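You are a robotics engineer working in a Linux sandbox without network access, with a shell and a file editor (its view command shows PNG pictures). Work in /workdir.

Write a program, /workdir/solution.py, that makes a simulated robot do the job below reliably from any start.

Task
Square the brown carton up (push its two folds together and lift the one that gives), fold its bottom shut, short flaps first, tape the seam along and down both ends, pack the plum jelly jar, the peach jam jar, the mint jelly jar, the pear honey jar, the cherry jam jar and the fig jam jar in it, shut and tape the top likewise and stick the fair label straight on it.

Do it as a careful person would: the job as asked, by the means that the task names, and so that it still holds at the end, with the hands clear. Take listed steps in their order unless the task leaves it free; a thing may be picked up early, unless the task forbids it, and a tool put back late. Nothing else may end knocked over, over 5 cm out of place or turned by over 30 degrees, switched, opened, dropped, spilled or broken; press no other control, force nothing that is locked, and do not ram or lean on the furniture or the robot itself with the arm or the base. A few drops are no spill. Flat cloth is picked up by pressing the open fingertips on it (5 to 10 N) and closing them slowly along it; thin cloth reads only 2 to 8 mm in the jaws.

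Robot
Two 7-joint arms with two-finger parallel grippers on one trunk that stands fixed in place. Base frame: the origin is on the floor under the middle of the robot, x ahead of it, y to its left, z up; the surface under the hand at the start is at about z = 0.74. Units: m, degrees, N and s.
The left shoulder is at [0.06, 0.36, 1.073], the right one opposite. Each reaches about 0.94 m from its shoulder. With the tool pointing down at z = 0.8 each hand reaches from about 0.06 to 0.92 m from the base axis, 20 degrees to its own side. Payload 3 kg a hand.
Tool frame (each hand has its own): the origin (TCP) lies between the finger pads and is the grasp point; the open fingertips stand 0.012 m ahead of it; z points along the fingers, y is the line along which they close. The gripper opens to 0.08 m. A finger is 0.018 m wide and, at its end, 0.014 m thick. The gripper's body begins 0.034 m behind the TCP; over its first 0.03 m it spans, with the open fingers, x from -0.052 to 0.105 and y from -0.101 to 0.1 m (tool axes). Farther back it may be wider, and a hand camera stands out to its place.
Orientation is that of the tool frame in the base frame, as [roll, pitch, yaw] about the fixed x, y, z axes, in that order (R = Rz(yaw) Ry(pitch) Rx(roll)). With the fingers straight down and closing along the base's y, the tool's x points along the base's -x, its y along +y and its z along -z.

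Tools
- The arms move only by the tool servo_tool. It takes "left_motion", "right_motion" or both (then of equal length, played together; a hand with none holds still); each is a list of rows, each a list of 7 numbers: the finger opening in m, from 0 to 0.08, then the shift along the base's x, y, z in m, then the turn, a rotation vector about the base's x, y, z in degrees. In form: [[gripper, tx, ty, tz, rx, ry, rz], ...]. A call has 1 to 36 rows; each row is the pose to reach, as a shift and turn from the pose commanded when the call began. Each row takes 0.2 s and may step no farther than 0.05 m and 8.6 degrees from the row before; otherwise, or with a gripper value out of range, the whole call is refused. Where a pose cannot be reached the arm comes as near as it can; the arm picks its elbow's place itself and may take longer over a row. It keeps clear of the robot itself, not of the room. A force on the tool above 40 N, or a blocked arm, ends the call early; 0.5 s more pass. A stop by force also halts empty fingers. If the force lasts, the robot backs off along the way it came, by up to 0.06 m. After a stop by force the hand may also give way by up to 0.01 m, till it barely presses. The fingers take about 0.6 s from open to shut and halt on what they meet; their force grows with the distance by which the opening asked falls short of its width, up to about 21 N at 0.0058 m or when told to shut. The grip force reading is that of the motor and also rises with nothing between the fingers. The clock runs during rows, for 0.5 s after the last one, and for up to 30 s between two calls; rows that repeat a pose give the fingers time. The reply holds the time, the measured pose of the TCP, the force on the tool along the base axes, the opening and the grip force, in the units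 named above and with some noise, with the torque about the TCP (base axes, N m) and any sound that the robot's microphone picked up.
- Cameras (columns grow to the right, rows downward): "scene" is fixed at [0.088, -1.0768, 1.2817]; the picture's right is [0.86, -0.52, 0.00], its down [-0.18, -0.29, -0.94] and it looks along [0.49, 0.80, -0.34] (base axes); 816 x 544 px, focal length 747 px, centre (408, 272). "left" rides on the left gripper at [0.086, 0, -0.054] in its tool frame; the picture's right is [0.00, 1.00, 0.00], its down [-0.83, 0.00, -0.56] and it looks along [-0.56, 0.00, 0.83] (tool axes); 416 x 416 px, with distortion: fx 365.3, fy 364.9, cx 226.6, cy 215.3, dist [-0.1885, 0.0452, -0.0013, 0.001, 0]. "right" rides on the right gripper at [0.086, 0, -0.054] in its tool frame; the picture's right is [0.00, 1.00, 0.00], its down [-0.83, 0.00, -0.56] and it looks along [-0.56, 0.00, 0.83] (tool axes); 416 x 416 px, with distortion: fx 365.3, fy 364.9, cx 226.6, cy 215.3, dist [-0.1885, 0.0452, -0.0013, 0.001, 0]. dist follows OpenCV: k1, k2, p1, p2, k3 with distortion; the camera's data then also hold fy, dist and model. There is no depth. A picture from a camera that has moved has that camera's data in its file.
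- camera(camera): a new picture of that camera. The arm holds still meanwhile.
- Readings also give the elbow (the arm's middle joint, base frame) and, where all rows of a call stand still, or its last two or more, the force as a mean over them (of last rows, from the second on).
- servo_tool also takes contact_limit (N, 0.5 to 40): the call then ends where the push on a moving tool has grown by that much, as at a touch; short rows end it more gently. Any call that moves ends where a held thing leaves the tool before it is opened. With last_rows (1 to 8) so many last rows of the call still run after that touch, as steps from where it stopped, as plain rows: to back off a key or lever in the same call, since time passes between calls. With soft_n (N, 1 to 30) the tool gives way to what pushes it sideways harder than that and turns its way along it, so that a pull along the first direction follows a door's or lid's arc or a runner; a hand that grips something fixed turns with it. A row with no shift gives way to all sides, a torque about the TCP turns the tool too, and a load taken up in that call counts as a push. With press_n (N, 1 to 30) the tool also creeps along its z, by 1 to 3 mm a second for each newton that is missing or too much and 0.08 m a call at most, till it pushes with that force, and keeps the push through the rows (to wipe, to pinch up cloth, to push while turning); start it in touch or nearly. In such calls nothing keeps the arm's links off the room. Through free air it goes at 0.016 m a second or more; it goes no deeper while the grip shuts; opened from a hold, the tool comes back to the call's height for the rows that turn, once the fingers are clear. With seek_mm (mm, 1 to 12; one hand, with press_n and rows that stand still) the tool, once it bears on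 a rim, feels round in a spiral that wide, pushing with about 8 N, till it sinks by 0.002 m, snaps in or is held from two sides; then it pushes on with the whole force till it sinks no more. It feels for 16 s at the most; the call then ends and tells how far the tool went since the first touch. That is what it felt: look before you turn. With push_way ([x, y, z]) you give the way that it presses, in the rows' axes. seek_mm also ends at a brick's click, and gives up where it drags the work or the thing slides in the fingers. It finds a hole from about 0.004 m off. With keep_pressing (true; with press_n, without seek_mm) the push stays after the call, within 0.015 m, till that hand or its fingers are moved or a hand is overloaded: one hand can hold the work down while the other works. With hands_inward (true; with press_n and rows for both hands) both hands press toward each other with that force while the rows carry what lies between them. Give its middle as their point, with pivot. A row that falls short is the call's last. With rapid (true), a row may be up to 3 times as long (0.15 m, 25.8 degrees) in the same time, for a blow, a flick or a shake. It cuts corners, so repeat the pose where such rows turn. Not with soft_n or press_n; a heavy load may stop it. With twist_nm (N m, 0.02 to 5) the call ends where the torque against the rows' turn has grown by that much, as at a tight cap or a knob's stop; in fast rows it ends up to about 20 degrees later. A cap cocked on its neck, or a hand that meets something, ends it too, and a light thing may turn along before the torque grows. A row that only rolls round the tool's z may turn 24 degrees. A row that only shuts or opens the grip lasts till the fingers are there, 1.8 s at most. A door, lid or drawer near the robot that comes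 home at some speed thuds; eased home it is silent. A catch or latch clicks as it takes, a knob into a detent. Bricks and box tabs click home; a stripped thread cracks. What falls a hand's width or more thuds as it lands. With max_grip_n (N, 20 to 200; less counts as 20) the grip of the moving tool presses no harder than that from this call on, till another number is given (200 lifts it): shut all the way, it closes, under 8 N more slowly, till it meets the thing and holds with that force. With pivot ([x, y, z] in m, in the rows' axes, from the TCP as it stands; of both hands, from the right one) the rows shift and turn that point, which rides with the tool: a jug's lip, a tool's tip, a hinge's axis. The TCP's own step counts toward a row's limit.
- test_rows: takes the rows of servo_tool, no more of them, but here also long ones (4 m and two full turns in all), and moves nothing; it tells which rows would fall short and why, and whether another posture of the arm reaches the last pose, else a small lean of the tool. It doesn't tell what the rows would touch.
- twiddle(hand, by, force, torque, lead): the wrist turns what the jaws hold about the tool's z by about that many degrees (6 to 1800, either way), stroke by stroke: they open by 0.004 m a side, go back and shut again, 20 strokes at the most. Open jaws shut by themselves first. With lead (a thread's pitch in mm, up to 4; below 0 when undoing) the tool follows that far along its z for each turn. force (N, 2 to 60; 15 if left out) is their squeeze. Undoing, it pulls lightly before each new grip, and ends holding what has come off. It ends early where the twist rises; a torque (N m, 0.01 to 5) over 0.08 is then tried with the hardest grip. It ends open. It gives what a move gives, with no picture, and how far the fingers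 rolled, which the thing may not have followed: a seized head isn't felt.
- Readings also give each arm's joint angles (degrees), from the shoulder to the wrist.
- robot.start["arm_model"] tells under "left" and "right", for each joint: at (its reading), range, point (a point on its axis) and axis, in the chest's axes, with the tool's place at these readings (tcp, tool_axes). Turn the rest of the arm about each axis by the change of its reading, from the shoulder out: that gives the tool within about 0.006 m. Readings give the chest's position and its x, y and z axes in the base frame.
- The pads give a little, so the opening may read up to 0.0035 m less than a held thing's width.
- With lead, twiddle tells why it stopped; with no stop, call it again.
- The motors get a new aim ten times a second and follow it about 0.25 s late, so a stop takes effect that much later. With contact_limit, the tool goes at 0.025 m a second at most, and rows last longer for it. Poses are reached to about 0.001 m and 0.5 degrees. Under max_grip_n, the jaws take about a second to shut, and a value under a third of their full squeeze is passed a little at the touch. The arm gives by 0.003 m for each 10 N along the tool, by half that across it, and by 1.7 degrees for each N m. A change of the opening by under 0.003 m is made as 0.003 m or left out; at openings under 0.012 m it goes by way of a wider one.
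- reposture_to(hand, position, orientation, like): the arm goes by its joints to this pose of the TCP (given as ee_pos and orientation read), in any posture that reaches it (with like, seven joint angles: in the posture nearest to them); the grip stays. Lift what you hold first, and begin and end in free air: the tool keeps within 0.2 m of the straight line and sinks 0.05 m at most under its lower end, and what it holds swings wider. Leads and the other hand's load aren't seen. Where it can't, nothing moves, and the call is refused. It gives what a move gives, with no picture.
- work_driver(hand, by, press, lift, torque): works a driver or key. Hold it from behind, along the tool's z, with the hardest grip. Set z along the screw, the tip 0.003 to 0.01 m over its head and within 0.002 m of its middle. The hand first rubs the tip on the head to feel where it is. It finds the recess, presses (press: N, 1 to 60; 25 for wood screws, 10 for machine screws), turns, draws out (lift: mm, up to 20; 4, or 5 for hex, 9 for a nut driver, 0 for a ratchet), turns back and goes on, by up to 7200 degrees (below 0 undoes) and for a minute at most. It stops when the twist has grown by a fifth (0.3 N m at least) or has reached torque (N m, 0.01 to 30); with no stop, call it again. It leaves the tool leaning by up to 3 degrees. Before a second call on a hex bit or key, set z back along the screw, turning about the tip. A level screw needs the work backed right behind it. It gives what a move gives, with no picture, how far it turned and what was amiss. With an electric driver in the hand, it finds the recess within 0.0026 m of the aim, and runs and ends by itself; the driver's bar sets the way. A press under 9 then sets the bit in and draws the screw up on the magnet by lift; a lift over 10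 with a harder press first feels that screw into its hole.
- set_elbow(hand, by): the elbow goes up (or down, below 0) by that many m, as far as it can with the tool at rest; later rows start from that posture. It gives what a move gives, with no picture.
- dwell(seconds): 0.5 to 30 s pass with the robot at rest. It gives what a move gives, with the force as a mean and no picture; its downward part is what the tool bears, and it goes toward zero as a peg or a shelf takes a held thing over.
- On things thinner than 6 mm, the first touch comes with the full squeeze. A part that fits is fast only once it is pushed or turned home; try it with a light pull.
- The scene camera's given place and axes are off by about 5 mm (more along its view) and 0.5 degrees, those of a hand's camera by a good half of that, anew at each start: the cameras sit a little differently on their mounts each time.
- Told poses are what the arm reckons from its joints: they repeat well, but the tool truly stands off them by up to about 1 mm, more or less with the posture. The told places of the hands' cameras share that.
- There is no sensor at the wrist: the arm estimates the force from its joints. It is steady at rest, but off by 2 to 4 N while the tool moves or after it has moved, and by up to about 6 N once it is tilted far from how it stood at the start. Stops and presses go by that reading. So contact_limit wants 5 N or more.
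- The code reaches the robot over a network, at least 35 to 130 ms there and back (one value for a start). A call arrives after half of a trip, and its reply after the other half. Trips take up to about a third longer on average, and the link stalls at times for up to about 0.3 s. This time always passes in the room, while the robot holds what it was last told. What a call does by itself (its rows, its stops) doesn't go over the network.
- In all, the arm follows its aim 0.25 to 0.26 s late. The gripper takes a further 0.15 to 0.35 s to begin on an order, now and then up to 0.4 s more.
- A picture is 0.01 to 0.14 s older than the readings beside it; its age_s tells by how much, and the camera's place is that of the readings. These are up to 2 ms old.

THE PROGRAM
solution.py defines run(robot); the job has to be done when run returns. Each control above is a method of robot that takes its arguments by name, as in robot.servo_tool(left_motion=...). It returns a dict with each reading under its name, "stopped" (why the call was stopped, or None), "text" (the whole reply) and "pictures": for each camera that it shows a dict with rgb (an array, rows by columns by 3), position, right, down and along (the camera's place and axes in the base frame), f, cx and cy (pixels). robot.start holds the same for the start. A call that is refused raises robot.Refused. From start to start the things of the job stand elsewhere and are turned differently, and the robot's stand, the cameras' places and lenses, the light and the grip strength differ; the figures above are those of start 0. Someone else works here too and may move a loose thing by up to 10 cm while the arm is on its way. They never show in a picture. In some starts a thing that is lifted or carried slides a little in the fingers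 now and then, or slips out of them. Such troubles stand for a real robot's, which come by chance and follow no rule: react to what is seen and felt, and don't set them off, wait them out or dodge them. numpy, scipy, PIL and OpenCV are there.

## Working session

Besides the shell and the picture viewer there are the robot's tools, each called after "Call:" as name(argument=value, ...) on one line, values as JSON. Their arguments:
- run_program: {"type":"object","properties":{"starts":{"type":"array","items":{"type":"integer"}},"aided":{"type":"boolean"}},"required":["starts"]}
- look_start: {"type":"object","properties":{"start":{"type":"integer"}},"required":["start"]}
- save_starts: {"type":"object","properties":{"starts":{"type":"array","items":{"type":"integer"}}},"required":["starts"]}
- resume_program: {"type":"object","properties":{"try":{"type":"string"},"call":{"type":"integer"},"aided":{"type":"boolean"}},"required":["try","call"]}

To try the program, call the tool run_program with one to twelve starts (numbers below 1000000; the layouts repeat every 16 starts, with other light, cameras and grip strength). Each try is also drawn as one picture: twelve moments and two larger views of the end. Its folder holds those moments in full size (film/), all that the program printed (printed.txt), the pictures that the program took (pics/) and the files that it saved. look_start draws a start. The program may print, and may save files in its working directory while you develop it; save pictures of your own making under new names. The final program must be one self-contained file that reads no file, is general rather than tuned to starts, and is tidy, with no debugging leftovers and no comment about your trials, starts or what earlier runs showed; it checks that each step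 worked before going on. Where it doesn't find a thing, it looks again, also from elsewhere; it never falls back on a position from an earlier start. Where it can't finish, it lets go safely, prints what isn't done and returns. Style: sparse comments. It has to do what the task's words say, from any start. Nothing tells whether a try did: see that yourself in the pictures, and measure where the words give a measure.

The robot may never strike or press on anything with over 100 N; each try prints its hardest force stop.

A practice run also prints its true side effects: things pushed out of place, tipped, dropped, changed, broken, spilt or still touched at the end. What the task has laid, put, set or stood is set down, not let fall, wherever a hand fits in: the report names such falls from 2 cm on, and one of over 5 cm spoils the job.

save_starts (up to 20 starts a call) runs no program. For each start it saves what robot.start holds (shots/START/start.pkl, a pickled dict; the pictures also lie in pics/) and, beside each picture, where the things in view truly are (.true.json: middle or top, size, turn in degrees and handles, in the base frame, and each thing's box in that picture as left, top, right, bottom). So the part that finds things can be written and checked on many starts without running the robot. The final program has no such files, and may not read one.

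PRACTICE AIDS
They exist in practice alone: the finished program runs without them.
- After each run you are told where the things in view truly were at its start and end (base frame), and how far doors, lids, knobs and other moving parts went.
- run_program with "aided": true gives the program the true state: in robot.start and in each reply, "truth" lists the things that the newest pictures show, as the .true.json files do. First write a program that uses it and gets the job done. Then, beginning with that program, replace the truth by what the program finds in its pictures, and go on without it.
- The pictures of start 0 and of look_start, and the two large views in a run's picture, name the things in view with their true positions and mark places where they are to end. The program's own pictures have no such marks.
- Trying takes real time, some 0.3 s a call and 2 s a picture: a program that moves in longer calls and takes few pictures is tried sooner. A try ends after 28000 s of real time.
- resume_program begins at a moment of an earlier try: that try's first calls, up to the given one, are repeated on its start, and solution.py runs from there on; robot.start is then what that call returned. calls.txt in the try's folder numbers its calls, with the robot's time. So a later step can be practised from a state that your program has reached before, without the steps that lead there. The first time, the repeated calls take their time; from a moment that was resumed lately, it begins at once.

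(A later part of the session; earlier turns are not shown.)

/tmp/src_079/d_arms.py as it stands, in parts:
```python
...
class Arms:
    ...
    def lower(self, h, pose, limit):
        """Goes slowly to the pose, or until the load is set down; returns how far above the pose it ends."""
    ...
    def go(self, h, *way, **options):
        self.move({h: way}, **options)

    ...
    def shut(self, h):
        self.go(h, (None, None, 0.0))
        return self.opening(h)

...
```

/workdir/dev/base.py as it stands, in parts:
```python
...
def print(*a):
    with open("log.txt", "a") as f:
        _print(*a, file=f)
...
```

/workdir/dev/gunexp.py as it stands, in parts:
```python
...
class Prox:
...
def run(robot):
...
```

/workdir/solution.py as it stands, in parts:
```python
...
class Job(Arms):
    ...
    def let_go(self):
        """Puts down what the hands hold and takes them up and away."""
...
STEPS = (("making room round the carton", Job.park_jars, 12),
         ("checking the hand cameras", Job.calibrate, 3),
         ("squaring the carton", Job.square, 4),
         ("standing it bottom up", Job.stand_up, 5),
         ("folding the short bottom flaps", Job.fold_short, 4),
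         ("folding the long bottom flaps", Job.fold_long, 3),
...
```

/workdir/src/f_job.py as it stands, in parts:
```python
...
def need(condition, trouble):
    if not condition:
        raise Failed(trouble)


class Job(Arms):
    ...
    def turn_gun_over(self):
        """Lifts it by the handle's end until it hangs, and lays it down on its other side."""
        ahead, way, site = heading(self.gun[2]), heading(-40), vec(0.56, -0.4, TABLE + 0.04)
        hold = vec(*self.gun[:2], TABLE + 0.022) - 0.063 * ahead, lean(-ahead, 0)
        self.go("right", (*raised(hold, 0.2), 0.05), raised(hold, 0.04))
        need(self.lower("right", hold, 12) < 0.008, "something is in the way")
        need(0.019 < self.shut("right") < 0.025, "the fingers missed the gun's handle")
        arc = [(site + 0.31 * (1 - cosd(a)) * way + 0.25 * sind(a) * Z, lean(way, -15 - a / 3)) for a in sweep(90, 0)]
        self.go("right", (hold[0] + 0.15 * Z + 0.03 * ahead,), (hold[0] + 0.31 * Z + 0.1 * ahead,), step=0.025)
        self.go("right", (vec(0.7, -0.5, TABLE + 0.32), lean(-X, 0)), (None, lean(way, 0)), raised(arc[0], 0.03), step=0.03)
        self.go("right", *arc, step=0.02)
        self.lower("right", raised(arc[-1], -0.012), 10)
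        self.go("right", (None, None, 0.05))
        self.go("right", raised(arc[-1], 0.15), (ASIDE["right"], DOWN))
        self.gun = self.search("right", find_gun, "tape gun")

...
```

```bash
cd /workdir && cat src/a_geo.py src/d_arms.py src/e_poses.py
```

```text
"""Erects, packs, tapes and labels the carton."""
import math
from itertools import permutations, product

import cv2
import numpy as np
from scipy.optimize import least_squares
from scipy.spatial.transform import Rotation

X, Y, Z = np.eye(3)
HANDS = ("left", "right")
SIDE = {"left": 1, "right": -1}
TABLE = 0.74
BOARD = 0.0035
LONG, SHORT, HIGH, FLAP = 0.21, 0.145, 0.091, 0.074
HALF_L, HALF_N = LONG / 2 + BOARD, SHORT / 2 + BOARD
LID = TABLE + 0.065
LABEL_Z = TABLE + 0.075


class Failed(Exception):
    pass


def vec(*a):
    return np.array(a, float)


def unit(v):
    return np.asarray(v, float) / np.linalg.norm(v)


def sind(a):
    return math.sin(math.radians(a))


def cosd(a):
    return math.cos(math.radians(a))


def turn(axis, deg):
    return Rotation.from_rotvec(unit(axis) * math.radians(deg)).as_matrix()


def heading(deg):
    return vec(cosd(deg), sind(deg), 0)


def angle_between(A, B):
    return math.degrees(Rotation.from_matrix(A @ B.T).magnitude())


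def apart(p, q):
    return math.hypot(p[0] - q[0], p[1] - q[1])


def same_place(p, q, distance, deg):
    """p and q begin with x, y and yaw."""
    return apart(p, q) < distance and abs(p[2] - q[2]) < deg


def tool(z, x):
    """Tool axes with the fingers along z and the camera on the side of x."""
    z = unit(z)
    x = unit(x - z * (z @ x))
    return np.column_stack([x, np.cross(z, x), z])


DOWN = tool(-Z, -X)


# ---------------------------------------------------------------- moving
# A pose is (position, axes, opening); an item that is None or left out stays as it is.


def raised(pose, by):
    return (pose[0] + by * Z, *pose[1:])


def sweep(start, end, by=7.0):
    return np.linspace(start, end, math.ceil(abs(end - start) / by) + 1)[1:]


def lean(out, deg):
    """Fingers down, with the wrist leaning to the side where the camera is."""
    return tool(-Z * cosd(deg) - out * sind(deg), out)


def touch(point, R, normal, opening, side=None):
    """Pose whose fingertips, or only the one on the given side, lie against a face at the point."""
    y = 0.0 if side is None else np.sign(R[:, 1] @ side) * (opening / 2 + 0.007)
    wide = opening / 2 + 0.014 if side is None else 0.007
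    stand_off = 0.009 * abs(R[:, 0] @ normal) + wide * abs(R[:, 1] @ normal)
    return point + stand_off * normal - R @ vec(0, y, 0.012), R, opening


def looking_at(point, yaw, distance):
    """Fingers down, with the camera looking at the point from the direction yaw."""
    R = tool(-Z, heading(yaw))
    return point + R @ (distance * vec(0.562, 0, -0.827) - vec(0.086, 0, -0.054)), R


class Arms:
    def __init__(self, robot):
        self.robot, self.state, self.heard = robot, robot.start, ""
        self.aim = {h: self.pose(h) for h in HANDS}
        self.grip = {h: float(np.clip(self.opening(h), 0, 0.08)) for h in HANDS}
        self.gain = dict.fromkeys(HANDS)
        self.mount = {h: np.zeros(6) for h in HANDS}

    def pose(self, h):
        axes = Rotation.from_euler("xyz", self.state[h + "_orientation"], degrees=True).as_matrix()
        return np.array(self.state[h + "_ee_pos"], float), axes

    def force(self, h):
        return np.array(self.state[h + "_ft_force"], float)

    def opening(self, h):
        return self.state[h + "_opening"]

    def trace(self, ways, step, deg):
        """Small steps through the poses, in time with each other for both hands."""
        paths = {h: [(*self.aim[h], self.grip[h])] for h in ways}
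        for k in range(max(map(len, ways.values()))):
            legs = {}
            for h, way in ways.items():
                start, asked = paths[h][-1], (*way[min(k, len(way) - 1)], None, None, None)
                legs[h] = start, [old if new is None else new for old, new in zip(start, asked)]
            count = math.ceil(max(max(np.linalg.norm(b[0] - a[0]) / step, angle_between(b[1], a[1]) / deg, 1)
                                  for a, b in legs.values()))
            for h, (a, b) in legs.items():
                spin = Rotation.from_matrix(b[1] @ a[1].T).as_rotvec()
                paths[h] += [(a[0] + (b[0] - a[0]) * t, Rotation.from_rotvec(spin * t).as_matrix() @ a[1], b[2])
                             for t in np.linspace(0, 1, count + 1)[1:]]
        return {h: path[1:] for h, path in paths.items()}

    def rows(self, paths):
        return {h + "_motion": [[float(g), *map(float, p - self.aim[h][0]),
                                 *map(float, Rotation.from_matrix(R @ self.aim[h][1].T).as_rotvec(degrees=True))]
                                for p, R, g in path] for h, path in paths.items()}

    def move(self, ways, step=0.045, deg=8.0, **options):
        paths, self.heard = self.trace(ways, step, deg), ""
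        for first in range(0, max(map(len, paths.values())), 36):
            part = {h: path[first:first + 36] for h, path in paths.items()}
            self.state = self.robot.servo_tool(**self.rows(part), **options)
            lines = self.state["text"].split("\n")
            self.heard += "".join(line for line in lines if "heard" in line)
            trouble = self.state["stopped"] or next((line for line in lines if "out of reach" in line), None)
            for h, path in part.items():
                self.aim[h], self.grip[h] = self.pose(h) if trouble else path[-1][:2], path[-1][2]
            if trouble:
                raise Failed(trouble)

    def lower(self, h, pose, limit):
        """Goes slowly to the pose, or until the load is set down; returns how far above the pose it ends."""
        try:
            self.go(h, pose, step=0.004, contact_limit=limit)
        except Failed as stop:
            if "as much as was asked" not in str(stop):
                raise
        return self.aim[h][0][2] - pose[0][2]

    def go(self, h, *way, **options):
        self.move({h: way}, **options)

    def both(self, way, **options):
        self.move({h: way(h) for h in HANDS}, **options)

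    def shut(self, h):
        self.go(h, (None, None, 0.0))
        return self.opening(h)

    def wait(self, seconds):
        self.state = self.robot.dwell(seconds=seconds)

    def reposture(self, h, pose, like):
        angles = Rotation.from_matrix(pose[1]).as_euler("xyz", degrees=True)
        self.state = self.robot.reposture_to(hand=h, position=pose[0].tolist(), orientation=angles.tolist(),
                                             like=[float(q) for q in like])
        self.aim[h] = self.pose(h)
        if np.linalg.norm(self.aim[h][0] - pose[0]) > 0.02:
            raise Failed("the arm didn't reach its new posture")

    def look(self, h):
        view = View(self.robot.camera(camera=h)["pictures"][h], self.gain[h], self.mount[h])
        self.gain[h] = view.gain
        return view


# ---------------------------------------------------------------- poses on the carton

ROLLER = 0.012
GUN_GRIP = vec(0.033, 0, -0.004)
GUN_ROLLER = vec(0.208, -0.034, 0)
# The gun is gripped at the tilt at which its handle rests against the hand, so that it cannot sag.
GUN_TILT = 16
LABEL_N = -0.034


def pinch(hinge, along, out, bend, opening=None):
    """Pose that holds a long flap by its faces; it runs from the hinge along, and faces out."""
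    z = -(along * cosd(bend) + out * sind(bend))
    y = out * cosd(bend) - along * sind(bend)
    return hinge - 0.055 * z, np.column_stack([np.cross(y, z), y, z]), opening


def nip(tips, ahead, pitch, opening=None):
    """Pose with one finger above the other, pointing ahead and down to the given point."""
    z, y = ahead * cosd(pitch) - Z * sind(pitch), Z * cosd(pitch) + ahead * sind(pitch)
    return tips - 0.012 * z, np.column_stack([np.cross(y, z), y, z]), opening


def gun_hold(gun):
    yaw = turn(Z, gun[2])
    return vec(*gun[:2], TABLE + 0.024) + GUN_GRIP[0] * yaw[:, 0], yaw @ turn(Y, 0.5 - GUN_TILT) @ DOWN


class Sleeve:
    """The carton lying on a long wall: x runs through it, away from the robot, and y to the left fold."""

    def __init__(self, p):
        self.origin, self.axes, self.corner = vec(p[0], p[1], TABLE), turn(Z, p[2] + 90), p[3]

    def at(self, x, y, z):
        return self.origin + self.axes @ vec(x, y, z)

    def edge(self, point, R, opening):
        """Pose with the camera-side edge of the fingertips at the point."""
        return point - self.axes @ R @ vec(0.009, 0, 0.012), self.axes @ R, opening

    def on_flat(self, h, press):
        y, z = (0.06, 0.0086) if h == "left" else (-0.2, 0.0121)
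        return touch(self.at(0, y, z - press), lean(SIDE[h] * self.axes[:, 1], 0), Z, 0.08)

    def fold(self, h, y, z, tilt):
        inward = -SIDE[h] * Y
        return self.edge(self.at(0, y, z), tool(inward * sind(tilt) - Z * cosd(tilt), inward), 0.04)

    def left_fold(self, gap, tilt=6):
        return self.fold("left", LONG / 2 + gap, 0.0006 + 0.018 * sind(tilt), tilt)

    def right_fold(self, gap, corner=1):
        return self.fold("right", -LONG / 2 - SHORT * cosd(corner) - gap, BOARD + SHORT * sind(corner), 12)

    def right_wall(self, corner, gap=0.0):
        up, out = vec(-cosd(corner), sind(corner)), vec(-sind(corner), -cosd(corner))
        below = -up if corner > 78 else vec(sind(12), -cosd(12))
        y, z = vec(-LONG / 2 - gap, BOARD) + SHORT * up + BOARD * out + 0.015 * below
        return self.fold("right", y, z, 12)

    def lower_flap(self, back, above):
        tip = self.at(-HIGH / 2 - FLAP + 0.007 - back, -0.03, BOARD + above)
        return self.edge(tip, turn(Y, -58) @ DOWN, 0.07)

    def upper_flap(self):
        hinge = self.at(-HIGH / 2, -SHORT * cosd(self.corner), 1.5 * BOARD + SHORT * sind(self.corner))
        return pinch(hinge, -self.axes[:, 0], Z, 8, 0.06)


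class Box:
    """The standing carton: l runs along its seam, away from the robot, n to the left, z up from its rim.

    A flap's angle is 0 when it stands straight up and 90 when it is shut."""

    def __init__(self, p, upright):
        self.origin, self.yaw = vec(p[0], p[1], rim_height(upright)), p[2]
        self.l, self.n = heading(p[2]), heading(p[2] + 90)

    def at(self, l, n, z):
        return self.origin + l * self.l + n * self.n + z * Z

    def flap(self, out, angle, r, off):
        """A point r from the hinge and off the middle of the board, and the flap's outward normal."""
        half, drop = (HALF_N, 0) if abs(out @ self.n) > 0.5 else (HALF_L, 0.004)
        normal = out * cosd(angle) + Z * sind(angle)
        hinge = self.at(0, 0, -drop) + (half - BOARD / 2) * out
        return hinge + r * (Z * cosd(angle) - out * sind(angle)) + off * normal, normal

    def lid(self, l, n):
        """Middle of the lid of a packed jar; towards the ends it stands on the short flaps."""
        return vec(*self.at(l, n, 0)[:2], LID + BOARD + (0.004 if l else 0))

    def pinch(self, opening=None):
        return pinch(self.at(0, HALF_N - BOARD / 2, 0), Z, self.n, 2, opening)

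    def push_short(self, h, angle, gap=0.0):
        out = -SIDE[h] * self.l
        r = np.interp(angle, (0, 50, 90, 130), (0.052, 0.042, 0.028, 0.026))
        R = turn(np.cross(Z, out), np.interp(angle, (0, 60), (-10, 8))) @ lean(SIDE[h] * self.n, 10)
        point, normal = self.flap(out, angle, r, BOARD / 2 + gap)
        return touch(point, R, normal, 0.08, -out)

    def pull_short(self, h, angle, gap=0.0):
        """The outer finger takes a spread short flap by its edge, then by its face, near the hand's own side."""
        out, aside = -SIDE[h] * self.l, SIDE[h] * self.n
        R, opening = lean(aside, 15), 0.08
        if h == "right":
            # Wide open, the inner finger clears this flap; narrower, it passes the opposite one.
            R, opening = turn(self.n, np.interp(angle, (-60, 20), (-4, 0))) @ R, np.interp(angle, (-25, 25), (0.08, 0.045))
        if angle < 0:
            edge = self.flap(out, angle, FLAP, BOARD / 2)[0]
            return touch(edge + 0.013 * R[:, 2] + gap * out + 0.048 * aside, R, out, opening, out)
        point, normal = self.flap(out, angle, 0.061, BOARD / 2 + gap)
        return touch(point + 0.048 * aside, R, normal, opening, out)

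    def off_short(self, h):
        p, out = self.pull_short(h, 97)[0], SIDE[h] * self.n
        return (p + 0.03 * Z + 0.012 * out,), (p + 0.09 * Z + 0.08 * out,)

    def push_long(self, h, angle, gap=0.0):
        out, tilt = SIDE[h] * self.n, max(24, 18 + 0.15 * angle)
        R = lean(out, tilt)
        if angle < -tilt:
            edge = self.flap(out, angle, FLAP, BOARD / 2)[0]
            return touch(edge + 0.024 * R[:, 2] + gap * R[:, 0], R, R[:, 0], 0.06)
        point, normal = self.flap(out, angle, 0.05, BOARD / 2 + gap)
        return touch(point, R, normal, 0.06)

    def spread_long(self, h, angle, gap=0.0):
        out = SIDE[h] * self.n
        point, normal = self.flap(out, angle, 0.054, -BOARD / 2 - gap - 0.004 * (angle > -5))
        return touch(point, lean(out, 10), -normal, 0.06)

    def spread_short(self, h, angle, gap=0.0):
        out = -SIDE[h] * self.l
        R, opening = lean(SIDE[h] * self.n, 12), 0.06
        if h == "right":
            R, opening = turn(self.n, np.interp(angle, (-45, 0), (-12, -3))) @ R, 0.036
        point, normal = self.flap(out, angle, 0.05, -BOARD / 2 - gap)
        return touch(point, R, -normal, opening, -out)

    def clamp(self, angle, press=0.0):
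        """One fingertip on each long flap near the robot's end; the jaws close along the flaps' arcs."""
        point = self.flap(self.n, angle, 0.056, BOARD / 2)[0] - self.origin
        opening = np.clip(2 * point @ self.n, 0.03, 0.08)
        return touch(self.at(-0.072, 0, point[2] - press), lean(-self.l, 12), Z, opening)

    def steady(self, above, tilt=38):
        return touch(self.at(0.03, 0.056, BOARD / 2 + above), lean(self.n, tilt), Z, 0.07)

    def pin_label(self, above):
        return touch(self.at(0.038, LABEL_N, BOARD / 2 + above), lean(self.l, 18), Z, 0.03)

    def roller(self, l, z, swing):
        """Pose of the hand that holds the gun's roller there; at swing 0 the gun hangs straight down."""
        x, across = self.l * sind(swing) - Z * cosd(swing), -self.n
        gun = np.column_stack([x, np.cross(across, x), across])
        return self.at(l, 0, z) + gun @ (GUN_GRIP - GUN_ROLLER), gun @ turn(Y, -GUN_TILT) @ DOWN

    def squeeze(self, h, roll, height, gap):
        """The fingertips on a long wall, rolled about the axis across the carton."""
        out, tilt = SIDE[h] * self.n, 9 * cosd(roll)
        R = turn(self.n, roll) @ tool(-out * cosd(tilt) - Z * sind(tilt), -Z)
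        return touch(vec(*self.origin[:2], TABLE + height) + (HALF_N + gap) * out, R, out, 0.08)
```

```bash
cd /workdir && cat dev/build.py dev/gunexp.py dev/T.py dev/shutviews.py; cat src/b_see.py | sed -n 1,110p
```

```text
"""build.py final | build.py FIRST LAST [TRIES] [run folder to resume from]"""
import sys, glob, base64, pickle, os
src=''.join(open(f).read() for f in sorted(glob.glob('/workdir/src/[a-z]_*.py')))
if sys.argv[1]!='final':
    first,last=int(sys.argv[1]),int(sys.argv[2]); tries=int(sys.argv[3]) if len(sys.argv)>3 else 2; res=''
    if len(sys.argv)>4:
        raw=open(f'/workdir/runs/{sys.argv[4]}/state{first:02d}.pkl','rb').read(); res=base64.b64encode(raw).decode(); print('resume',sys.argv[4],'call',pickle.loads(raw)['calls'])
    src+=open('/workdir/dev/dbg.py').read()+f'FIRST, LAST, TRIES, RESUME = {first}, {last}, {tries}, {res!r}\n'
    if os.path.exists('/workdir/dev/hooks.py'): src+=open('/workdir/dev/hooks.py').read()
open('/workdir/solution.py','w').write(src); compile(src,'solution.py','exec'); print('built',len(src.split('\n')),'lines')

np.set_printoptions(precision=3,suppress=True,linewidth=200)
def log(*a):
    with open('log.txt','a') as f: print(*a,file=f)
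class Prox:
    def __init__(s,r): s._r=r; s.start=r.start; s.Refused=r.Refused; s.T={}; s.n=0; s.tag=None
    def __getattr__(s,name):
        def call(**kw):
            s.n+=1; rep=getattr(s._r,name)(**kw)
            T={t['name']:t for t in rep.get('truth',[])}; s.T.update(T); g=T.get('red tape gun')
            if s.tag and 'right_motion' in kw:
                h='right'; q=np.array(rep[h+'_joint angles']); m=np.minimum(q-[-164,-99,-164,25,-164,-33,-209],[164,99,164,174,164,179,119]-q)
                log('  #%d'%s.n,np.round(rep[h+'_ee_pos'],3),np.round(rep[h+'_ft_force']),np.round(rep[h+'_ft_torque'],2),rep[h+'_opening'],rep[h+'_finger_force'],'m%d/%d'%(m.min(),m.argmin()+1),g and (g['centre'],g['yaw'],g['tilt']),rep['stopped'] or '')
            return rep
        return call
def stage(self,yaw,site):
    ahead, way, site = heading(self.gun[2]), heading(yaw), vec(*site, TABLE + 0.04)
    hold = vec(*self.gun[:2], TABLE + 0.022) - 0.063 * ahead, lean(-ahead, 0)
    self.go("right", (*raised(hold, 0.2), 0.05), raised(hold, 0.04)); self.lower("right", hold, 12)
    self.go("right",(None,None,0.0),(),(),(),max_grip_n=20)
    arc = [(site + 0.31 * (1 - cosd(a)) * way + 0.25 * sind(a) * Z, lean(way, -15 - a / 3)) for a in sweep(90, 0)]
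    self.go("right", (hold[0] + 0.15 * Z + 0.03 * ahead,), (hold[0] + 0.31 * Z + 0.1 * ahead,), step=0.025)
    self.go("right", (vec(0.7, -0.5, TABLE + 0.32), lean(-X, 0)), (None, lean(heading(90+yaw/2+(180 if yaw<0 else 0)), 0)),(None, lean(way, 0)), raised(arc[0], 0.03), step=0.03)
    self.go("right", *arc, step=0.02); self.lower("right", raised(arc[-1], -0.012), 10)
    self.go("right", (None, None, 0.05),max_grip_n=200); self.go("right", raised(arc[-1], 0.15),(None,lean(heading(90+yaw/2+(180 if yaw<0 else 0)),0)), (ASIDE["right"], DOWN))
    self.reposture('right',(ASIDE['right'],DOWN),NEUTRAL['right'])
def run(robot):
    robot=Prox(robot); j=Job(robot)
    def tries(f,n):
        for _ in range(n):
            try: f(); return True
            except (Failed,robot.Refused) as e: log('trouble:',e); j.let_go()
    def park():
        j.label=j.search('left',find_label,'label'); j.gun=j.search('right',find_gun,'gun')
        j.spots={h:[vec(x,PARKING[h][1][1],LID) for x in PARKING[h][0]] for h in HANDS}
        j.park('right',j.survey_jars(6)[3:])
    tries(park,5); home=j.gun
    for yaw,site in CASES:
        j.gun_home=home
        def flip():
            j.gun=j.search('right',find_gun,'gun')
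            if j.gun[4]>0: stage(j,yaw,site)
        robot.tag=0; log('=== flip',yaw,site); tries(flip,3); j.gun=home; robot.tag=1
        log('=== recover'); ok=tries(j.put_gun_back,3); g=robot.T['red tape gun']; log('RESULT',ok,g['centre'],g['yaw'],g['tilt'])
        if not ok: return
import sys, json, glob, time
from PIL import Image
import numpy as np
np.set_printoptions(precision=4,suppress=True,linewidth=200)
for f in sorted(glob.glob('/workdir/src/[a-z]_*.py')): exec(compile(open(f).read(),f,'exec'))
def pic(path):
    c=json.load(open(path.replace('.png','.json'))); c['rgb']=np.array(Image.open(path).convert('RGB')); return c
def u8(rgb,k=140): return np.clip(rgb*k,0,255).astype(np.uint8)
def sheet(ims,cols,out='/workdir/v/a.png'):
    h=max(i.shape[0] for i in ims); w=max(i.shape[1] for i in ims)
    ims=[np.pad(i,((0,h-i.shape[0]),(0,w-i.shape[1]),(0,0))) for i in ims]; ims+=[ims[0]*0]*(-len(ims)%cols)
    Image.fromarray(np.vstack([np.hstack(ims[i:i+cols]) for i in range(0,len(ims),cols)])).save(out)
def overlay(v,solids,feature=warmth,k=2,reach=3):
    im=cv2.resize(u8(v.rgb),None,fx=k,fy=k,interpolation=cv2.INTER_CUBIC)
    r,uv,n=outline(v,solids)
    if len(uv):
        g=nearest_edges(v,uv,n,reach,feature)
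        for p,gg in zip(uv,g): cv2.circle(im,tuple(np.round((p+0.5)*k-0.5).astype(int).tolist()),1,(255,0,255) if not np.isfinite(gg) else (0,255,255) if abs(gg)<0.8 else (255,255,0) if gg>0 else (0,0,255),-1)
    return im
exec(open('/workdir/dev/T.py').read())
import os
num=lambda f:int(os.path.basename(f).split('_')[0])
def shut_views(s):
    """overlook pairs before and after shut_top"""
    fs=sorted(glob.glob(f'/workdir/runs/{s}/pics/*_*t.png'),key=num)
    gl=View(pic([f for f in fs if 'left' in f][1])).gain; gr=View(pic([f for f in fs if 'right' in f][1])).gain
    pairs=[(a,b) for a,b in zip(fs,fs[1:]) if 'left' in a and 'right' in b and num(b)==num(a)+1 and abs(json.load(open(a.replace('png','json')))['position'][2]-1.205)<0.01]
    V=lambda p:[View(pic(p[0]),gl),View(pic(p[1]),gr)]
    k=[i for i in range(1,len(pairs)-2) if 14<=num(pairs[i+1][0])-num(pairs[i][0])<=18 and num(pairs[i+2][0])-num(pairs[i+1][0])<=5 and num(pairs[i][0])-num(pairs[i-1][0])<=6 and num(pairs[i-1][0])-num(pairs[i-2][0])>10]
    return (V(pairs[k[0]]),V(pairs[k[0]+1]),pairs[k[0]]) if k else None


# ---------------------------------------------------------------- seeing

TABLE_COLOUR = vec(0.84, 1.0, 0.80)
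# Tints are the shares of red, green and blue. The jams: plum, peach, mint, pear, cherry, fig.
JAMS = np.array([(0.39, 0.31, 0.30), (0.57, 0.32, 0.11), (0.26, 0.53, 0.21),
                 (0.45, 0.39, 0.15), (0.62, 0.22, 0.16), (0.49, 0.33, 0.18)])
GOLD, GLASS, GREEN, GREY = vec(0.5, 0.39, 0.11), vec(0.35, 0.35, 0.3), vec(0.32, 0.38, 0.3), vec(0.335, 0.345, 0.32)


def restored(rgb, blown):
    """Raises overexposed channels to what paper, card and tape have there."""
    (r, g, b), (r_blown, g_blown, b_blown) = np.moveaxis(rgb, -1, 0), np.moveaxis(blown, -1, 0)
    b = np.maximum(b, b_blown * np.where(g_blown, 1.4, 0.93 * g))
    g = np.maximum(g, g_blown * 1.07 * b)
    r = np.maximum(r, r_blown * np.minimum(1.82 * g - 0.87 * b, 1.36 * g))
    return np.float32(np.stack([r, g, b], -1))


class View:
    """A picture, in colours relative to the table's, and its camera."""

    def __init__(self, picture, gain=None, mount=np.zeros(6)):
        rgb = np.asarray(picture["rgb"], np.float32)
        if gain is None:
            green = (rgb[..., 1] + 1) / (rgb[..., 0] + 1)
            gain = TABLE_COLOUR / np.median(rgb[np.abs(green / np.quantile(green, 0.75) - 1) < 0.08] + 0.1, 0)
        self.gain, self.rgb = gain, restored(rgb * np.float32(gain), rgb > 247)
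        self.focal = vec(picture["f"], picture.get("fy", picture["f"]))
        self.centre = vec(picture["cx"], picture["cy"])
        self.dist = picture.get("dist", np.zeros(5))
        axes = np.array([picture["right"], picture["down"], picture["along"]], float)
        self.told = np.array(picture["position"], float), Rotation.from_matrix(axes).as_matrix()
        small = self.rgb[::4, ::4]
        self.card = is_card(small).astype(int) - is_table(small)
        self.remount(mount)

    def remount(self, mount):
        self.eye = self.told[0] + mount[:3] @ self.told[1]
        self.axes = Rotation.from_rotvec(mount[3:]).as_matrix() @ self.told[1]

    def project(self, points):
        q = (points - self.eye) @ self.axes.T
        xy = q[..., :2] / np.maximum(q[..., 2:], 0.01)
        x, y = xy[..., :1], xy[..., 1:]
        r2 = np.minimum(x * x + y * y, 1.5)
        k1, k2, p1, p2, k3 = self.dist
        skew = np.concatenate([2 * p1 * x * y + p2 * (r2 + 2 * x * x), p1 * (r2 + 2 * y * y) + 2 * p2 * x * y], -1)
        return (xy * (1 + r2 * (k1 + r2 * (k2 + r2 * k3))) + skew) * self.focal + self.centre

    def shows(self, uv, margin=0):
        return ((uv >= margin) & (uv <= vec(*self.rgb.shape[1::-1]) - 1 - margin)).all(-1)

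    def sample(self, uv):
        return cv2.remap(self.rgb, uv.astype(np.float32), None, cv2.INTER_LINEAR)

    def along(self, start, end):
        return self.sample(self.project(np.linspace(start, end, 40)[None]))[0]

    def plan(self, corner, size, step):
        """The level plane through corner, from above: rows run along x, columns along y."""
        x, y = np.meshgrid(np.arange(0, size[0], step), np.arange(0, size[1], step), indexing="ij")
        return self.sample(self.project(corner + np.stack([x, y, 0 * x], -1)))


def disc(radius):
    k = np.arange(-math.ceil(radius), math.ceil(radius) + 1)
    return (np.hypot(*np.meshgrid(k, k)) <= radius).astype(np.uint8)


def warmth(rgb):
    """Above zero on card, tape and the gun, below zero on the table."""
    return rgb[..., 0] - 1.03 * rgb[..., 1]


def is_table(rgb):
    r, g, b = np.moveaxis(rgb, -1, 0)
    return (r < 0.94 * g) & (r > 0.7 * g) & (b < 0.95 * g) & (g > 0.25)


def is_red(rgb):
    return (rgb[..., 0] > 0.6) & (rgb[..., 0] > 2.2 * rgb[..., 1]) & (rgb[..., 2] > 0.65 * rgb[..., 1])


def is_card(rgb):
    r, g, b = np.moveaxis(rgb, -1, 0)
    return (r > 1.12 * g) & (r < 1.5 * g) & (b < 0.82 * g) & (b > 0.45 * g)


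def is_tape(rgb):
    r, g, b = np.moveaxis(rgb, -1, 0)
    return (b < 0.47 * r) & (r > 1.25 * g)


def whiteness(rgb):
    return rgb[..., 2] - 1.1


def paperness(rgb):
    """Above zero on paper in any light, below zero on card, tape and the table."""
    r, g, b = np.moveaxis(rgb, -1, 0)
    return np.minimum(b - 0.7 * r, 2 * (r - 0.92 * g))


def tint(rgb):
    return rgb / rgb.sum(-1, keepdims=True).clip(0.01)


def unlike(rgb, shares):
```

```bash
cd /workdir && python - <<'E'
import re
p='src/d_arms.py'; s=open(p).read()
s=s.replace('''    def shut(self, h):
        self.go(h, (None, None, 0.0))
''','''    def shut(self, h, force=200):
        self.go(h, (None, None, 0.0), max_grip_n=force)
''')
open(p,'w').write(s)
p='src/f_job.py'; s=open(p).read()
s=s.replace('''        """Lifts it by the handle's end until it hangs, and lays it down on its other side."""''','''        """Lifts it by the handle's end, in a light grip so that it hangs, and lays it down on its other side."""''')
s=s.replace('''        need(self.lower("right", hold, 12) < 0.008, "something is in the way")
        need(0.019 < self.shut("right") < 0.025,''','''        need(self.lower("right", hold, 12) < 0.008, "something is in the way")
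        need(0.019 < self.shut("right", 20) < 0.026,''')
open(p,'w').write(s)
E
cat dev/dbg.py; ls dev; ls runs | tail -30; cat runs/095*/log.txt | head -80
```

```text
# ================================================================ development wrapper
import sys as _sys, pickle as _pickle, base64 as _b64, time as _time, json as _json
from PIL import Image as _Image
np.set_printoptions(precision=4, suppress=True, linewidth=250)
_D = dict(calls=0, truth={}, job=None, figs=0, t0=_time.time())
def log(*a):
    with open("log.txt", "a") as f: print(*a, file=f)
class _Proxy:
    def __init__(s, r): s._r = r; s.start = r.start; s.Refused = r.Refused
    def __getattr__(s, name):
        def call(**kw):
            _D['calls'] += 1
            try: rep = getattr(s._r, name)(**kw)
            except s._r.Refused as e: log('  #%d REFUSED' % _D['calls'], name, e); raise
            _D['fresh'] = {t["name"].replace("brown carton ", "").replace("brown ", ""): t for t in rep.get("truth", [])}
            _D['truth'].update(_D['fresh'])
            if name != 'camera':
                f = _sys._getframe(1); where = []
                while f and f.f_code.co_name != 'run':
                    if f.f_code.co_name not in ('move', 'go', 'both', '<lambda>', 'call'): where.append('%s:%d' % (f.f_code.co_name, f.f_lineno))
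                    f = f.f_back
                out = '#%d %.0fs %s' % (_D['calls'], rep.get('time', 0), '<'.join(where[:2]))
                for h in HANDS:
                    if h + '_ee_pos' in rep and (h + '_motion' in kw or kw.get('hand') == h or name == 'dwell'):
                        q = np.array(rep[h + '_joint angles']); m = np.minimum(q - [-164, -99, -164, 25, -164, -33, -209], [164, 99, 164, 174, 164, 179, 119] - q)
                        out += ' | %s %s F%s o%.4f g%.0f m%d/%d' % (h[0], np.round(rep[h + '_ee_pos'], 3).tolist(), np.round(rep[h + '_ft_force']).astype(int).tolist(), rep[h + '_opening'], rep[h + '_finger_force'], m.min(), m.argmin() + 1)
                        if m.min() < 12 or name == 'reposture_to' or 'lay_tape' in out: out += ' q' + str(q.round().astype(int).tolist())
                log(out.replace(', ', ','), _short(_D['fresh']))
                _watch(rep)
                for l in rep.get('text', '').split('\n'):
                    if l and not l.startswith(("stops so", "time", "left_", "right_", "chest", "left joints", "right joints")): log('    TEXT', l[:250])
            return rep
        return call
def _watch(rep):
    seen = _D.setdefault('seen', {}); inhand = _D.setdefault('inhand', {})
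    for n, t in _D['fresh'].items():
        if not (n.endswith('jar') or n in ('red tape gun', 'label feeder')): continue
        c = np.array(t['centre']); holder = None
        for h in HANDS:
            if 0.015 < rep[h + '_opening'] < 0.056 and rep[h + '_finger_force'] > 8 and np.linalg.norm(c - rep[h + '_ee_pos']) < (0.07 if 'gun' in n else 0.04): holder = h
        if holder:
            R = Rotation.from_euler('xyz', rep[holder + '_orientation'], degrees=True).as_matrix(); rel = R.T @ (c - rep[holder + '_ee_pos'])
            if n in inhand and np.linalg.norm(rel - inhand[n]) > 0.003: log('    SLID', n, ((rel - inhand[n]) * 1000).round(1)); inhand[n] = rel
            inhand.setdefault(n, rel); seen[n] = c
        else:
            inhand.pop(n, None)
            if n in seen and np.linalg.norm(c - seen[n]) > 0.006: log('    MOVED', n, seen[n], '->', c, t['yaw'], t['tilt']); seen[n] = c
            seen.setdefault(n, c)
def _short(T):
    c = T.get('carton'); s = ' C%s %s/%s' % (c['centre'], c['yaw'], c['tilt']) if c else ''
    return (s + ' ' + ' '.join(''.join(w[0] for w in n.split()) + ':%.0f' % t['now'] for n, t in sorted(T.items()) if 'now' in t)).replace(', ', ',')
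def _overlay(v, solids, feature):
    im = cv2.resize(np.clip(v.rgb * 140, 0, 255).astype(np.uint8), None, fx=1.5, fy=1.5, interpolation=cv2.INTER_CUBIC)
    r, uv, n = outline(v, solids)
    if len(uv):
        for p, g in zip(uv, nearest_edges(v, uv, n, 3, feature)):
            cv2.circle(im, tuple(np.round((p + 0.5) * 1.5 - 0.5).astype(int).tolist()), 1, (255, 0, 255) if not np.isfinite(g) else (0, 255, 255) if abs(g) < 0.8 else (255, 255, 0) if g > 0 else (0, 0, 255), -1)
    return im
def best_fit(views, shape, guesses, spread, least, feature=warmth):
    fits = [fit_outline(views, shape, guess, spread, feature) for guess in guesses]
    numbers, share, sd = max(fits, key=lambda fit: fit[1] + 0.06 * (fit is fits[0]), default=(None, 0, None))
    if numbers is not None:
        T = _D['truth']; err = ''
        if feature is paperness: err = 'held %s' % numbers
        elif shape is lying_shape and 'carton' in T: err = 'err %s' % ((numbers[:2] - T['carton']['centre'][:2]) * 1000).round(1) + ' dyaw %.1f' % (numbers[2] - T['carton']['yaw'])
        elif len(numbers) == 8 and 'carton' in T:
            wall = numbers[:2] - 0.0743 * heading(numbers[2] + numbers[3])[:2]
            err = 'err %s' % ((wall - T['carton']['centre'][:2]) * 1000).round(1) + ' dyaw %.1f' % nearest_turn(numbers[2] - T['carton']['yaw'], 0, 180)
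        elif feature is whiteness and 'fair label' in T: err = 'err %s' % ((numbers[:2] - T['fair label']['centre'][:2]) * 1000).round(1) + ' dyaw %.1f' % (numbers[2] - 90 - T['fair label']['yaw'])
        elif feature is warmth and 'red tape gun' in T:
            g = T['red tape gun']; err = 'err %s' % ((numbers[:2] + (turn(Z, numbers[2]) @ vec(0.068, 0.015, 0))[:2] - g['centre'][:2]) * 1000).round(1) + ' dyaw %.1f' % (numbers[2] - g['yaw'])
        log('  FIT@%d' % _D['calls'], numbers[:2], numbers[2:].round(1), 'share', [round(float(f[1]), 2) for f in fits], 'sd', (sd[:2] * 1000).round(1), sd[2:].round(1), err, _short(T) if shape is not gun_shape and len(numbers) > 3 else '')
        _Image.fromarray(np.hstack([_overlay(v, shape(numbers), feature) for v in views])).save('fit%03d.jpg' % _D['calls'], quality=88)
    return numbers if share >= least else None
_mount0 = camera_mount
def camera_mount(sightings, lids):
    r = _mount0(sightings, lids); log('  MOUNT', len(sightings), (r[0][:3] * 1000).round(1), np.degrees(r[0][3:]).round(2), round(r[1], 2)); return r
_KEEP = ('aim', 'grip', 'gain', 'mount', 'held', 'lying', 'standing', 'gun', 'gun_home', 'label', 'spots', 'peeled', 'nipped')
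def run(robot):
    robot = _Proxy(robot); job = _D['job'] = Job(robot)
    if RESUME:
        st = _pickle.loads(_b64.b64decode(RESUME)); _D['calls'] = st.pop('calls')
        for k, v in st.items(): setattr(job, k, v)
    for number, (name, step, tries) in list(enumerate(STEPS + (('end', None, 0),)))[FIRST:LAST + 2]:
        if number > FIRST:
            job.wait(0.5)
            _pickle.dump(dict({k: getattr(job, k) for k in _KEEP if hasattr(job, k)}, calls=_D['calls']), open('state%02d.pkl' % number, 'wb'))
        log('=== STEP %d %s, after call %d, real %.0f s' % (number, name, _D['calls'], _time.time() - _D['t0']))
        if number > LAST or step is None: break
        for attempt in range(min(tries, TRIES)):
            try:
                step(job); break
            except (Failed, robot.Refused) as trouble:
                log('!!! TROUBLE in %s: %s' % (name, trouble)); print('trouble %d: %s' % (number, str(trouble)[:100]))
                job.let_go()
                if attempt == min(tries, TRIES) - 1: return
        if number in HOOKS: HOOKS[number](job)
HOOKS = {}
T.py
base.py
brief.py
build.py
cam.py
check.py
dbg.py
decide.py
dry.py
e1.py
e3.py
e4.py
e5.py
e6.py
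far.py
feas.py
gunexp.py
gunh.py
hooks_drop.py
hooks_out.py
kin.py
last.sh
marg.py
mk.sh
mkexp.py
mock.py
mont.py
replay.py
seg.py
shutviews.py
steps.py
tfall.py
tlids.py
091_start178
091_start179
091_start180
091_start184
091_start185
092_start176
092_start180
092_start184
092_start185
093_start192
093_start193
093_start194
093_start195
093_start196
093_start197
093_start198
093_start199
093_start200
093_start201
094_start202
094_start208
094_start209
094_start210
094_start211
094_start212
094_start213
094_start214
094_start215
094_start216
095_start212
trouble: stopped in row 3 (right hand): the held thing left the tool; the commanded pose is now the measured one
=== flip 64 (0.598, -0.63)
=== recover
  #80 [ 0.723 -0.51   0.935] [0. 0. 0.] [ 0.04 -0.04  0.08] 0.0401 0.1 m68/2 ([0.673, -0.506, 0.767], 64.0, 176) 
  #82 [ 0.6  -0.35  1.16] [ 0.  0. -0.] [-0.08  0.04  0.04] 0.08 0.0 m64/4 ([0.671, -0.505, 0.767], 64.0, 175) 
  #84 [ 0.594 -0.612  0.802] [ 0. -0.  1.] [ 0.14  0.09 -0.05] 0.05 0.1 m56/4 ([0.669, -0.505, 0.768], 63.0, 174) 
  #85 [ 0.594 -0.611  0.762] [1. 0. 1.] [-0.01 -0.03  0.14] 0.05 0.1 m57/4 ([0.67, -0.506, 0.767], 63.0, 176) 
  #86 [ 0.594 -0.611  0.762] [1. 0. 1.] [ 0.01 -0.04  0.1 ] 0.022 45.0 m57/4 ([0.67, -0.506, 0.768], 62.0, 177) 
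  #87 [ 0.641 -0.524  1.072] [-0.  0. -4.] [-0.21  0.11  0.  ] 0.022 44.9 m68/4 ([0.692, -0.464, 0.964], 62.0, 127) 
  #88 [ 0.769 -0.576  1.058] [-1. -1. -5.] [-0.04  0.09 -0.06] 0.022 45.1 m52/6 ([0.791, -0.573, 0.926], -43.0, 85) 
  #89 [ 0.561 -0.401  0.782] [ 1. -1.  0.] [-0.33 -0.09 -0.07] 0.022 44.8 m36/4 ([0.674, -0.473, 0.775], -40.0, 3) 
  #90 [ 0.562 -0.4    0.77 ] [-1. -1.  2.] [-0.03 -0.27 -0.09] 0.022 45.2 m36/6 ([0.674, -0.473, 0.769], -40.0, 0) 
  #91 [ 0.56  -0.4    0.768] [0. 0. 0.] [ 0.15  0.07 -0.04] 0.05 0.0 m36/6 ([0.674, -0.473, 0.769], -40.0, 0) 
  #92 [ 0.58 -0.45  1.1 ] [-0.  0. -1.] [-0.03 -0.13 -0.05] 0.05 0.0 m54/4 ([0.674, -0.473, 0.769], -40.0, 0) 
  #93 [ 0.601 -0.35   1.16 ] [ 1. -0.  0.] [ 0.06  0.2  -0.07] 0.08 0.1 m64/4 ([0.674, -0.473, 0.769], -40.0, 0) 
  #95 [ 0.636 -0.461  0.935] [0. 0. 0.] [-0.06 -0.06  0.03] 0.0401 0.1 m55/4 ([0.674, -0.473, 0.769], -40.0, 0) 
  #97 [ 0.636 -0.462  0.805] [-0. -0.  0.] [ 0.14 -0.11 -0.05] 0.0401 0.1 m43/6 ([0.674, -0.473, 0.769], -40.0, 0) 
  #98 [ 0.636 -0.461  0.764] [-0. -1.  0.] [ 0.11  0.03 -0.03] 0.0401 0.1 m39/6 ([0.674, -0.473, 0.769], -40.0, 0) 
  #99 [ 0.636 -0.461  0.764] [-2. -1.  0.] [ 0.21  0.12 -0.03] 0.022 44.8 m39/6 ([0.675, -0.472, 0.769], -40.0, 0) 
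  #100 [ 0.635 -0.461  0.914] [ 1.  0. -5.] [ 0.02  0.18 -0.18] 0.022 44.7 m45/4 ([0.674, -0.472, 0.919], -40.0, 0) 
  #101 [ 0.723 -0.511  0.798] [-1. -1. -5.] [-0.08  0.09 -0.08] 0.022 45.0 m50/6 ([0.759, -0.494, 0.803], 1.0, 0) 
  #102 [ 0.723 -0.511  0.765] [ 0. -0. -4.] [0.02 0.24 0.01] 0.022 44.7 m47/6 ([0.758, -0.494, 0.77], 1.0, 0) 
  #103 [ 0.723 -0.51   0.765] [ 0. -0. -1.] [ 0.09 -0.03  0.09] 0.038 0.1 m47/6 ([0.76, -0.493, 0.769], 1.0, 0) 
  #104 [ 0.723 -0.51   0.79 ] [ 0. -0. -0.] [-0.09  0.   -0.07] 0.038 0.0 m49/6 ([0.76, -0.493, 0.769], 1.0, 0) 
  #105 [ 0.723 -0.511  0.916] [ 0. -1. -2.] [ 0.09 -0.03 -0.16] 0.038 0.0 m61/6 ([0.76, -0.493, 0.769], 1.0, 0) 
RESULT True [0.76, -0.493, 0.769] 1.0 0
=== flip 64 (0.598, -0.63)
trouble: stopped in row 24 (right hand): the held thing left the tool; the commanded pose is now the measured one
trouble: right hand out of reach, approached as far as the arm can: row 9 (row 9: the arm is stretched; short by 0.016 m and 3.0 degrees)
trouble: right hand out of reach, approached as far as the arm can: row 9 (row 9: the arm is stretched; short by 0.016 m and 3.0 degrees)
=== recover
  #143 [ 0.723 -0.51   0.935] [1. 0. 1.] [-0.02  0.14  0.04] 0.0401 0.0 m68/2 ([0.917, -0.485, 0.769], 97.0, 0) 
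  #145 [ 0.6   -0.351  1.16 ] [ 2. -1.  0.] [ 0.13  0.17 -0.04] 0.08 0.1 m63/4 None 
  #147 [ 0.835 -0.465  1.058] [ 0. -0.  1.] [ 0.01 -0.05  0.01] 0.0401 0.0 m1/4 ([0.917, -0.485, 0.769], 97.0, 0) 
trouble: right hand out of reach, approached as far as the arm can: row 10 (row 10: the arm is stretched; short by 0.032 m and 7.0 degrees)
  #149 [ 0.833 -0.465  1.063] [-0.  0.  0.] [0.03 0.02 0.03] 0.0549 0.1 m1/4 ([0.917, -0.485, 0.769], 97.0, 0) 
  #150 [ 0.831 -0.465  1.071] [0. 1. 1.] [-0.06 -0.03  0.  ] 0.0549 0.1 m3/4 ([0.917, -0.485, 0.769], 97.0, 0) 
  #156 [ 0.835 -0.497  1.038] [-0.  0.  1.] [-0.02  0.07  0.03] 0.0399 0.1 m2/4 ([0.917, -0.485, 0.769], 97.0, 0) 
trouble: right hand out of reach, approached as far as the arm can: row 10 (row 10: the arm is stretched; short by 0.023 m and 6.0 degrees)
  #158 [ 0.833 -0.497  1.046] [ 0.  0. -0.] [-0.04  0.04  0.02] 0.0549 0.0 m0/4 ([0.917, -0.485, 0.769], 97.0, 0) 
  #159 [ 0.832 -0.496  1.05 ] [ 0.  0. -0.] [ 0.01  0.04 -0.02] 0.0549 0.2 m-1/4 ([0.917, -0.485, 0.769], 97.0, 0) 
  #165 [ 0.834 -0.497  1.038] [-0.  0. -1.] [ 0.05 -0.08 -0.03] 0.0399 0.0 m0/4 ([0.917, -0.485, 0.769], 97.0, 0) 
trouble: right hand out of reach, approached as far as the arm can: row 10 (row 10: the arm is stretched; short by 0.024 m and 6.0 degrees)
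  #167 [ 0.834 -0.496  1.044] [ 0.  0. -1.] [ 0.04 -0.11 -0.01] 0.0549 0.1 m0/4 ([0.917, -0.485, 0.769], 97.0, 0) 
  #168 [ 0.832 -0.496  1.05 ] [-0.  1. -1.] [-0.11 -0.08  0.05] 0.0549 0.1 m1/4 ([0.917, -0.485, 0.769], 97.0, 0) 
RESULT None [0.917, -0.485, 0.769] 97.0 0
```

```bash
cd /workdir && python dev/build.py final && cp solution.py keep/sol_096_untested.py && python - <<'E'
s=open('solution.py').read().replace('def run(robot):','def full(robot):')
g=open('dev/gunexp.py').read()
g=g.replace("def run(robot):\n    robot=Prox(robot)","def run(robot):\n    raw=robot; robot=Prox(robot)")
g+='''    robot.tag=0
    for number, (name, step, n) in enumerate(STEPS):
        robot.tag=number==10
        for _ in range(n):
            try:
                step(j); break
            except (Failed, robot.Refused) as trouble:
                print(f"Trouble in {name}: {trouble}"); j.let_go()
        else:
            print("Not done", name); return
CASES=[(64,(0.598,-0.63))]
'''
open('solution.py','w').write(s+g); compile(s+g,'s','exec')
E
```

```text
built 1534 lines
```

Call:
run_program(starts=[211,212], aided=true)

```text
start 211: the program ran to its end; ended at 1020 s after 527 calls; force stops 0; side effects: none; picture: runs/096_start211/film.png
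truly, at the start (base frame, m): brown carton middle [0.739, -0.021, 0.742], turned -103.0 degrees; plum jelly jar middle [0.649, 0.18, 0.772], turned -40.0 degrees; brown carton inside top [0.701, -0.012, 0.816], turned -103.0 degrees; peach jam jar middle [0.764, 0.143, 0.772], turned -53.0 degrees; mint jelly jar middle [0.873, 0.166, 0.772], turned -63.0 degrees; pear honey jar middle [0.631, -0.362, 0.772], turned -118.0 degrees; cherry jam jar middle [0.754, -0.315, 0.772], turned -97.0 degrees; fig jam jar middle [0.876, -0.304, 0.772], turned -99.0 degrees; fair label middle [0.773, 0.3, 0.815], turned -62.0 degrees; brown carton right bottom flap middle [0.622, -0.176, 0.744], turned to -0.0 degrees (shut 90.0, open 0.0); brown carton back bottom flap middle [0.626, -0.143, 0.751], turned to 0.0 degrees (shut 90.0, open 0.0); brown carton right wall middle [0.699, -0.194, 0.744], turned to 2.0 degrees (shut 90.0, open 0.0); label feeder middle [0.802, 0.315, 0.777], turned -62.0 degrees; brown carton back wall middle [0.706, -0.162, 0.751], turned to 178.0 degrees (shut 90.0, open 0.0); brown carton left bottom flap middle [0.67, 0.028, 0.748], turned to 0.0 degrees (shut 90.0, open 0.0); brown carton front bottom flap middle [0.659, -0.002, 0.742], turned to 0.0 degrees (shut 90.0, open 0.0)
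truly, at the end (base frame, m): brown carton middle [0.668, -0.173, 0.787], turned 172.0 degrees; fair label middle [0.67, -0.134, 0.835], turned -98.0 degrees; label feeder middle [0.802, 0.315, 0.777], turned -62.0 degrees; brown carton front top flap middle [0.674, -0.136, 0.833], turned to 90.2 degrees (shut 90.0, open 0.0); red tape gun middle [0.82, -0.508, 0.769], turned -11.0 degrees
truly, parts that move: brown carton right bottom flap turns from 90 (shut) to 0 (open) degrees: -0 at the start, -0 to 155.1 on the way, 89.7 at the end; brown carton back bottom flap turns from 90 (shut) to 0 (open) degrees: 0 at the start, -5.8 to 90.4 on the way, 90 at the end; brown carton right wall turns from 90 (shut) to 0 (open) degrees: 2 at the start, 2 to 135 on the way, 87.4 at the end; brown carton back wall turns from 90 (shut) to 0 (open) degrees: 178 at the start, 45 to 178 on the way, 92.6 at the end; brown carton left bottom flap turns from 90 (shut) to 0 (open) degrees: 0 at the start, 0 to 155.4 on the way, 89.7 at the end; brown carton front bottom flap turns from 90 (shut) to 0 (open) degrees: 0 at the start, -1.5 to 90.4 on the way, 90 at the end; brown carton right top flap turns from 90 (shut) to 0 (open) degrees: -0 at the start, -111 to 96.1 on the way, 89.9 at the end; brown carton back top flap turns from 90 (shut) to 0 (open) degrees: 0 at the start, -115.7 to 90.3 on the way, 90.2 at the end

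start 212: the program ran to its end; ended at 606 s after 363 calls; force stops 0; side effects: none; picture: runs/096_start212/film.png
truly, at the start (base frame, m): brown carton middle [0.756, -0.048, 0.742], turned -83.0 degrees; plum jelly jar middle [0.643, 0.13, 0.772], turned -72.0 degrees; brown carton inside top [0.717, -0.053, 0.816], turned -83.0 degrees; peach jam jar middle [0.735, 0.136, 0.772], turned -49.0 degrees; mint jelly jar middle [0.846, 0.131, 0.772], turned -64.0 degrees; pear honey jar middle [0.632, -0.333, 0.772], turned -85.0 degrees; cherry jam jar middle [0.734, -0.339, 0.772], turned -129.0 degrees; fig jam jar middle [0.84, -0.372, 0.772], turned -98.0 degrees; fair label middle [0.774, 0.278, 0.815], turned -71.0 degrees; brown carton back bottom flap middle [0.692, -0.202, 0.751], turned to 0.0 degrees (shut 90.0, open 0.0); brown carton right bottom flap middle [0.7, -0.234, 0.744], turned to -0.0 degrees (shut 90.0, open 0.0); brown carton front bottom flap middle [0.674, -0.058, 0.742], turned to 0.0 degrees (shut 90.0, open 0.0); brown carton left bottom flap middle [0.674, -0.025, 0.748], turned to 0.0 degrees (shut 90.0, open 0.0); brown carton back wall middle [0.774, -0.191, 0.751], turned to 178.0 degrees (shut 90.0, open 0.0); label feeder middle [0.805, 0.289, 0.777], turned -71.0 degrees; brown carton left wall middle [0.752, -0.015, 0.748], turned to 2.0 degrees (shut 90.0, open 0.0)
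truly, at the end (base frame, m): brown carton middle [0.63, -0.163, 0.859], turned -12.0 degrees; pear honey jar middle [0.745, -0.756, 0.772], turned -84.0 degrees; cherry jam jar middle [0.671, -0.756, 0.772], turned -129.0 degrees; fig jam jar middle [0.595, -0.755, 0.772], turned -99.0 degrees; fair label middle [0.774, 0.278, 0.815], turned -71.0 degrees; red tape gun middle [0.713, -0.498, 0.786], turned 31.0 degrees; brown carton front bottom flap middle [0.636, -0.134, 0.927], turned to 53.3 degrees (shut 90.0, open 0.0); label feeder middle [0.805, 0.289, 0.777], turned -71.0 degrees; brown carton back bottom flap middle [0.66, -0.048, 0.927], turned to 53.3 degrees (shut 90.0, open 0.0); brown carton left bottom flap middle [0.579, -0.079, 0.899], turned to 92.4 degrees (shut 90.0, open 0.0); brown carton right bottom flap middle [0.717, -0.103, 0.899], turned to 93.3 degrees (shut 90.0, open 0.0); brown carton back wall middle [0.666, -0.019, 0.859], turned to 92.7 degrees (shut 90.0, open 0.0); brown carton front top flap middle [0.63, -0.162, 0.776], turned to 1.3 degrees (shut 90.0, open 0.0)
truly, parts that move: brown carton back bottom flap turns from 90 (shut) to 0 (open) degrees: 0 at the start, -6.2 to 90.4 on the way, 53.3 at the end; brown carton right bottom flap turns from 90 (shut) to 0 (open) degrees: -0 at the start, -0 to 155.3 on the way, 93.3 at the end; brown carton front bottom flap turns from 90 (shut) to 0 (open) degrees: 0 at the start, -1.5 to 90.4 on the way, 53.3 at the end; brown carton left bottom flap turns from 90 (shut) to 0 (open) degrees: 0 at the start, 0 to 153.3 on the way, 92.4 at the end; brown carton back wall turns from 90 (shut) to 0 (open) degrees: 178 at the start, 45 to 178 on the way, 92.7 at the end; brown carton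 left wall turns from 90 (shut) to 0 (open) degrees: 2 at the start, 2 to 91.9 on the way, 87.3 at the end; brown carton back top flap turns from 90 (shut) to 0 (open) degrees: 0 at the start, 0 to 0 on the way, 0 at the end; brown carton right wall turns from 90 (shut) to 0 (open) degrees: 2 at the start, 2 to 135 on the way, 87.7 at the end
Trouble in taping the bottom: stopped in row 6 (right hand): the held thing left the tool; the commanded pose is now the measured one
Trouble in taping the bottom: the tape gun isn't in sight
Trouble in taping the bottom: the tape gun isn't in sight
Trouble in taping the bottom: the tape gun isn't in sight
Trouble in taping the bottom: the tape gun isn't in sight
Not done taping the bottom
```

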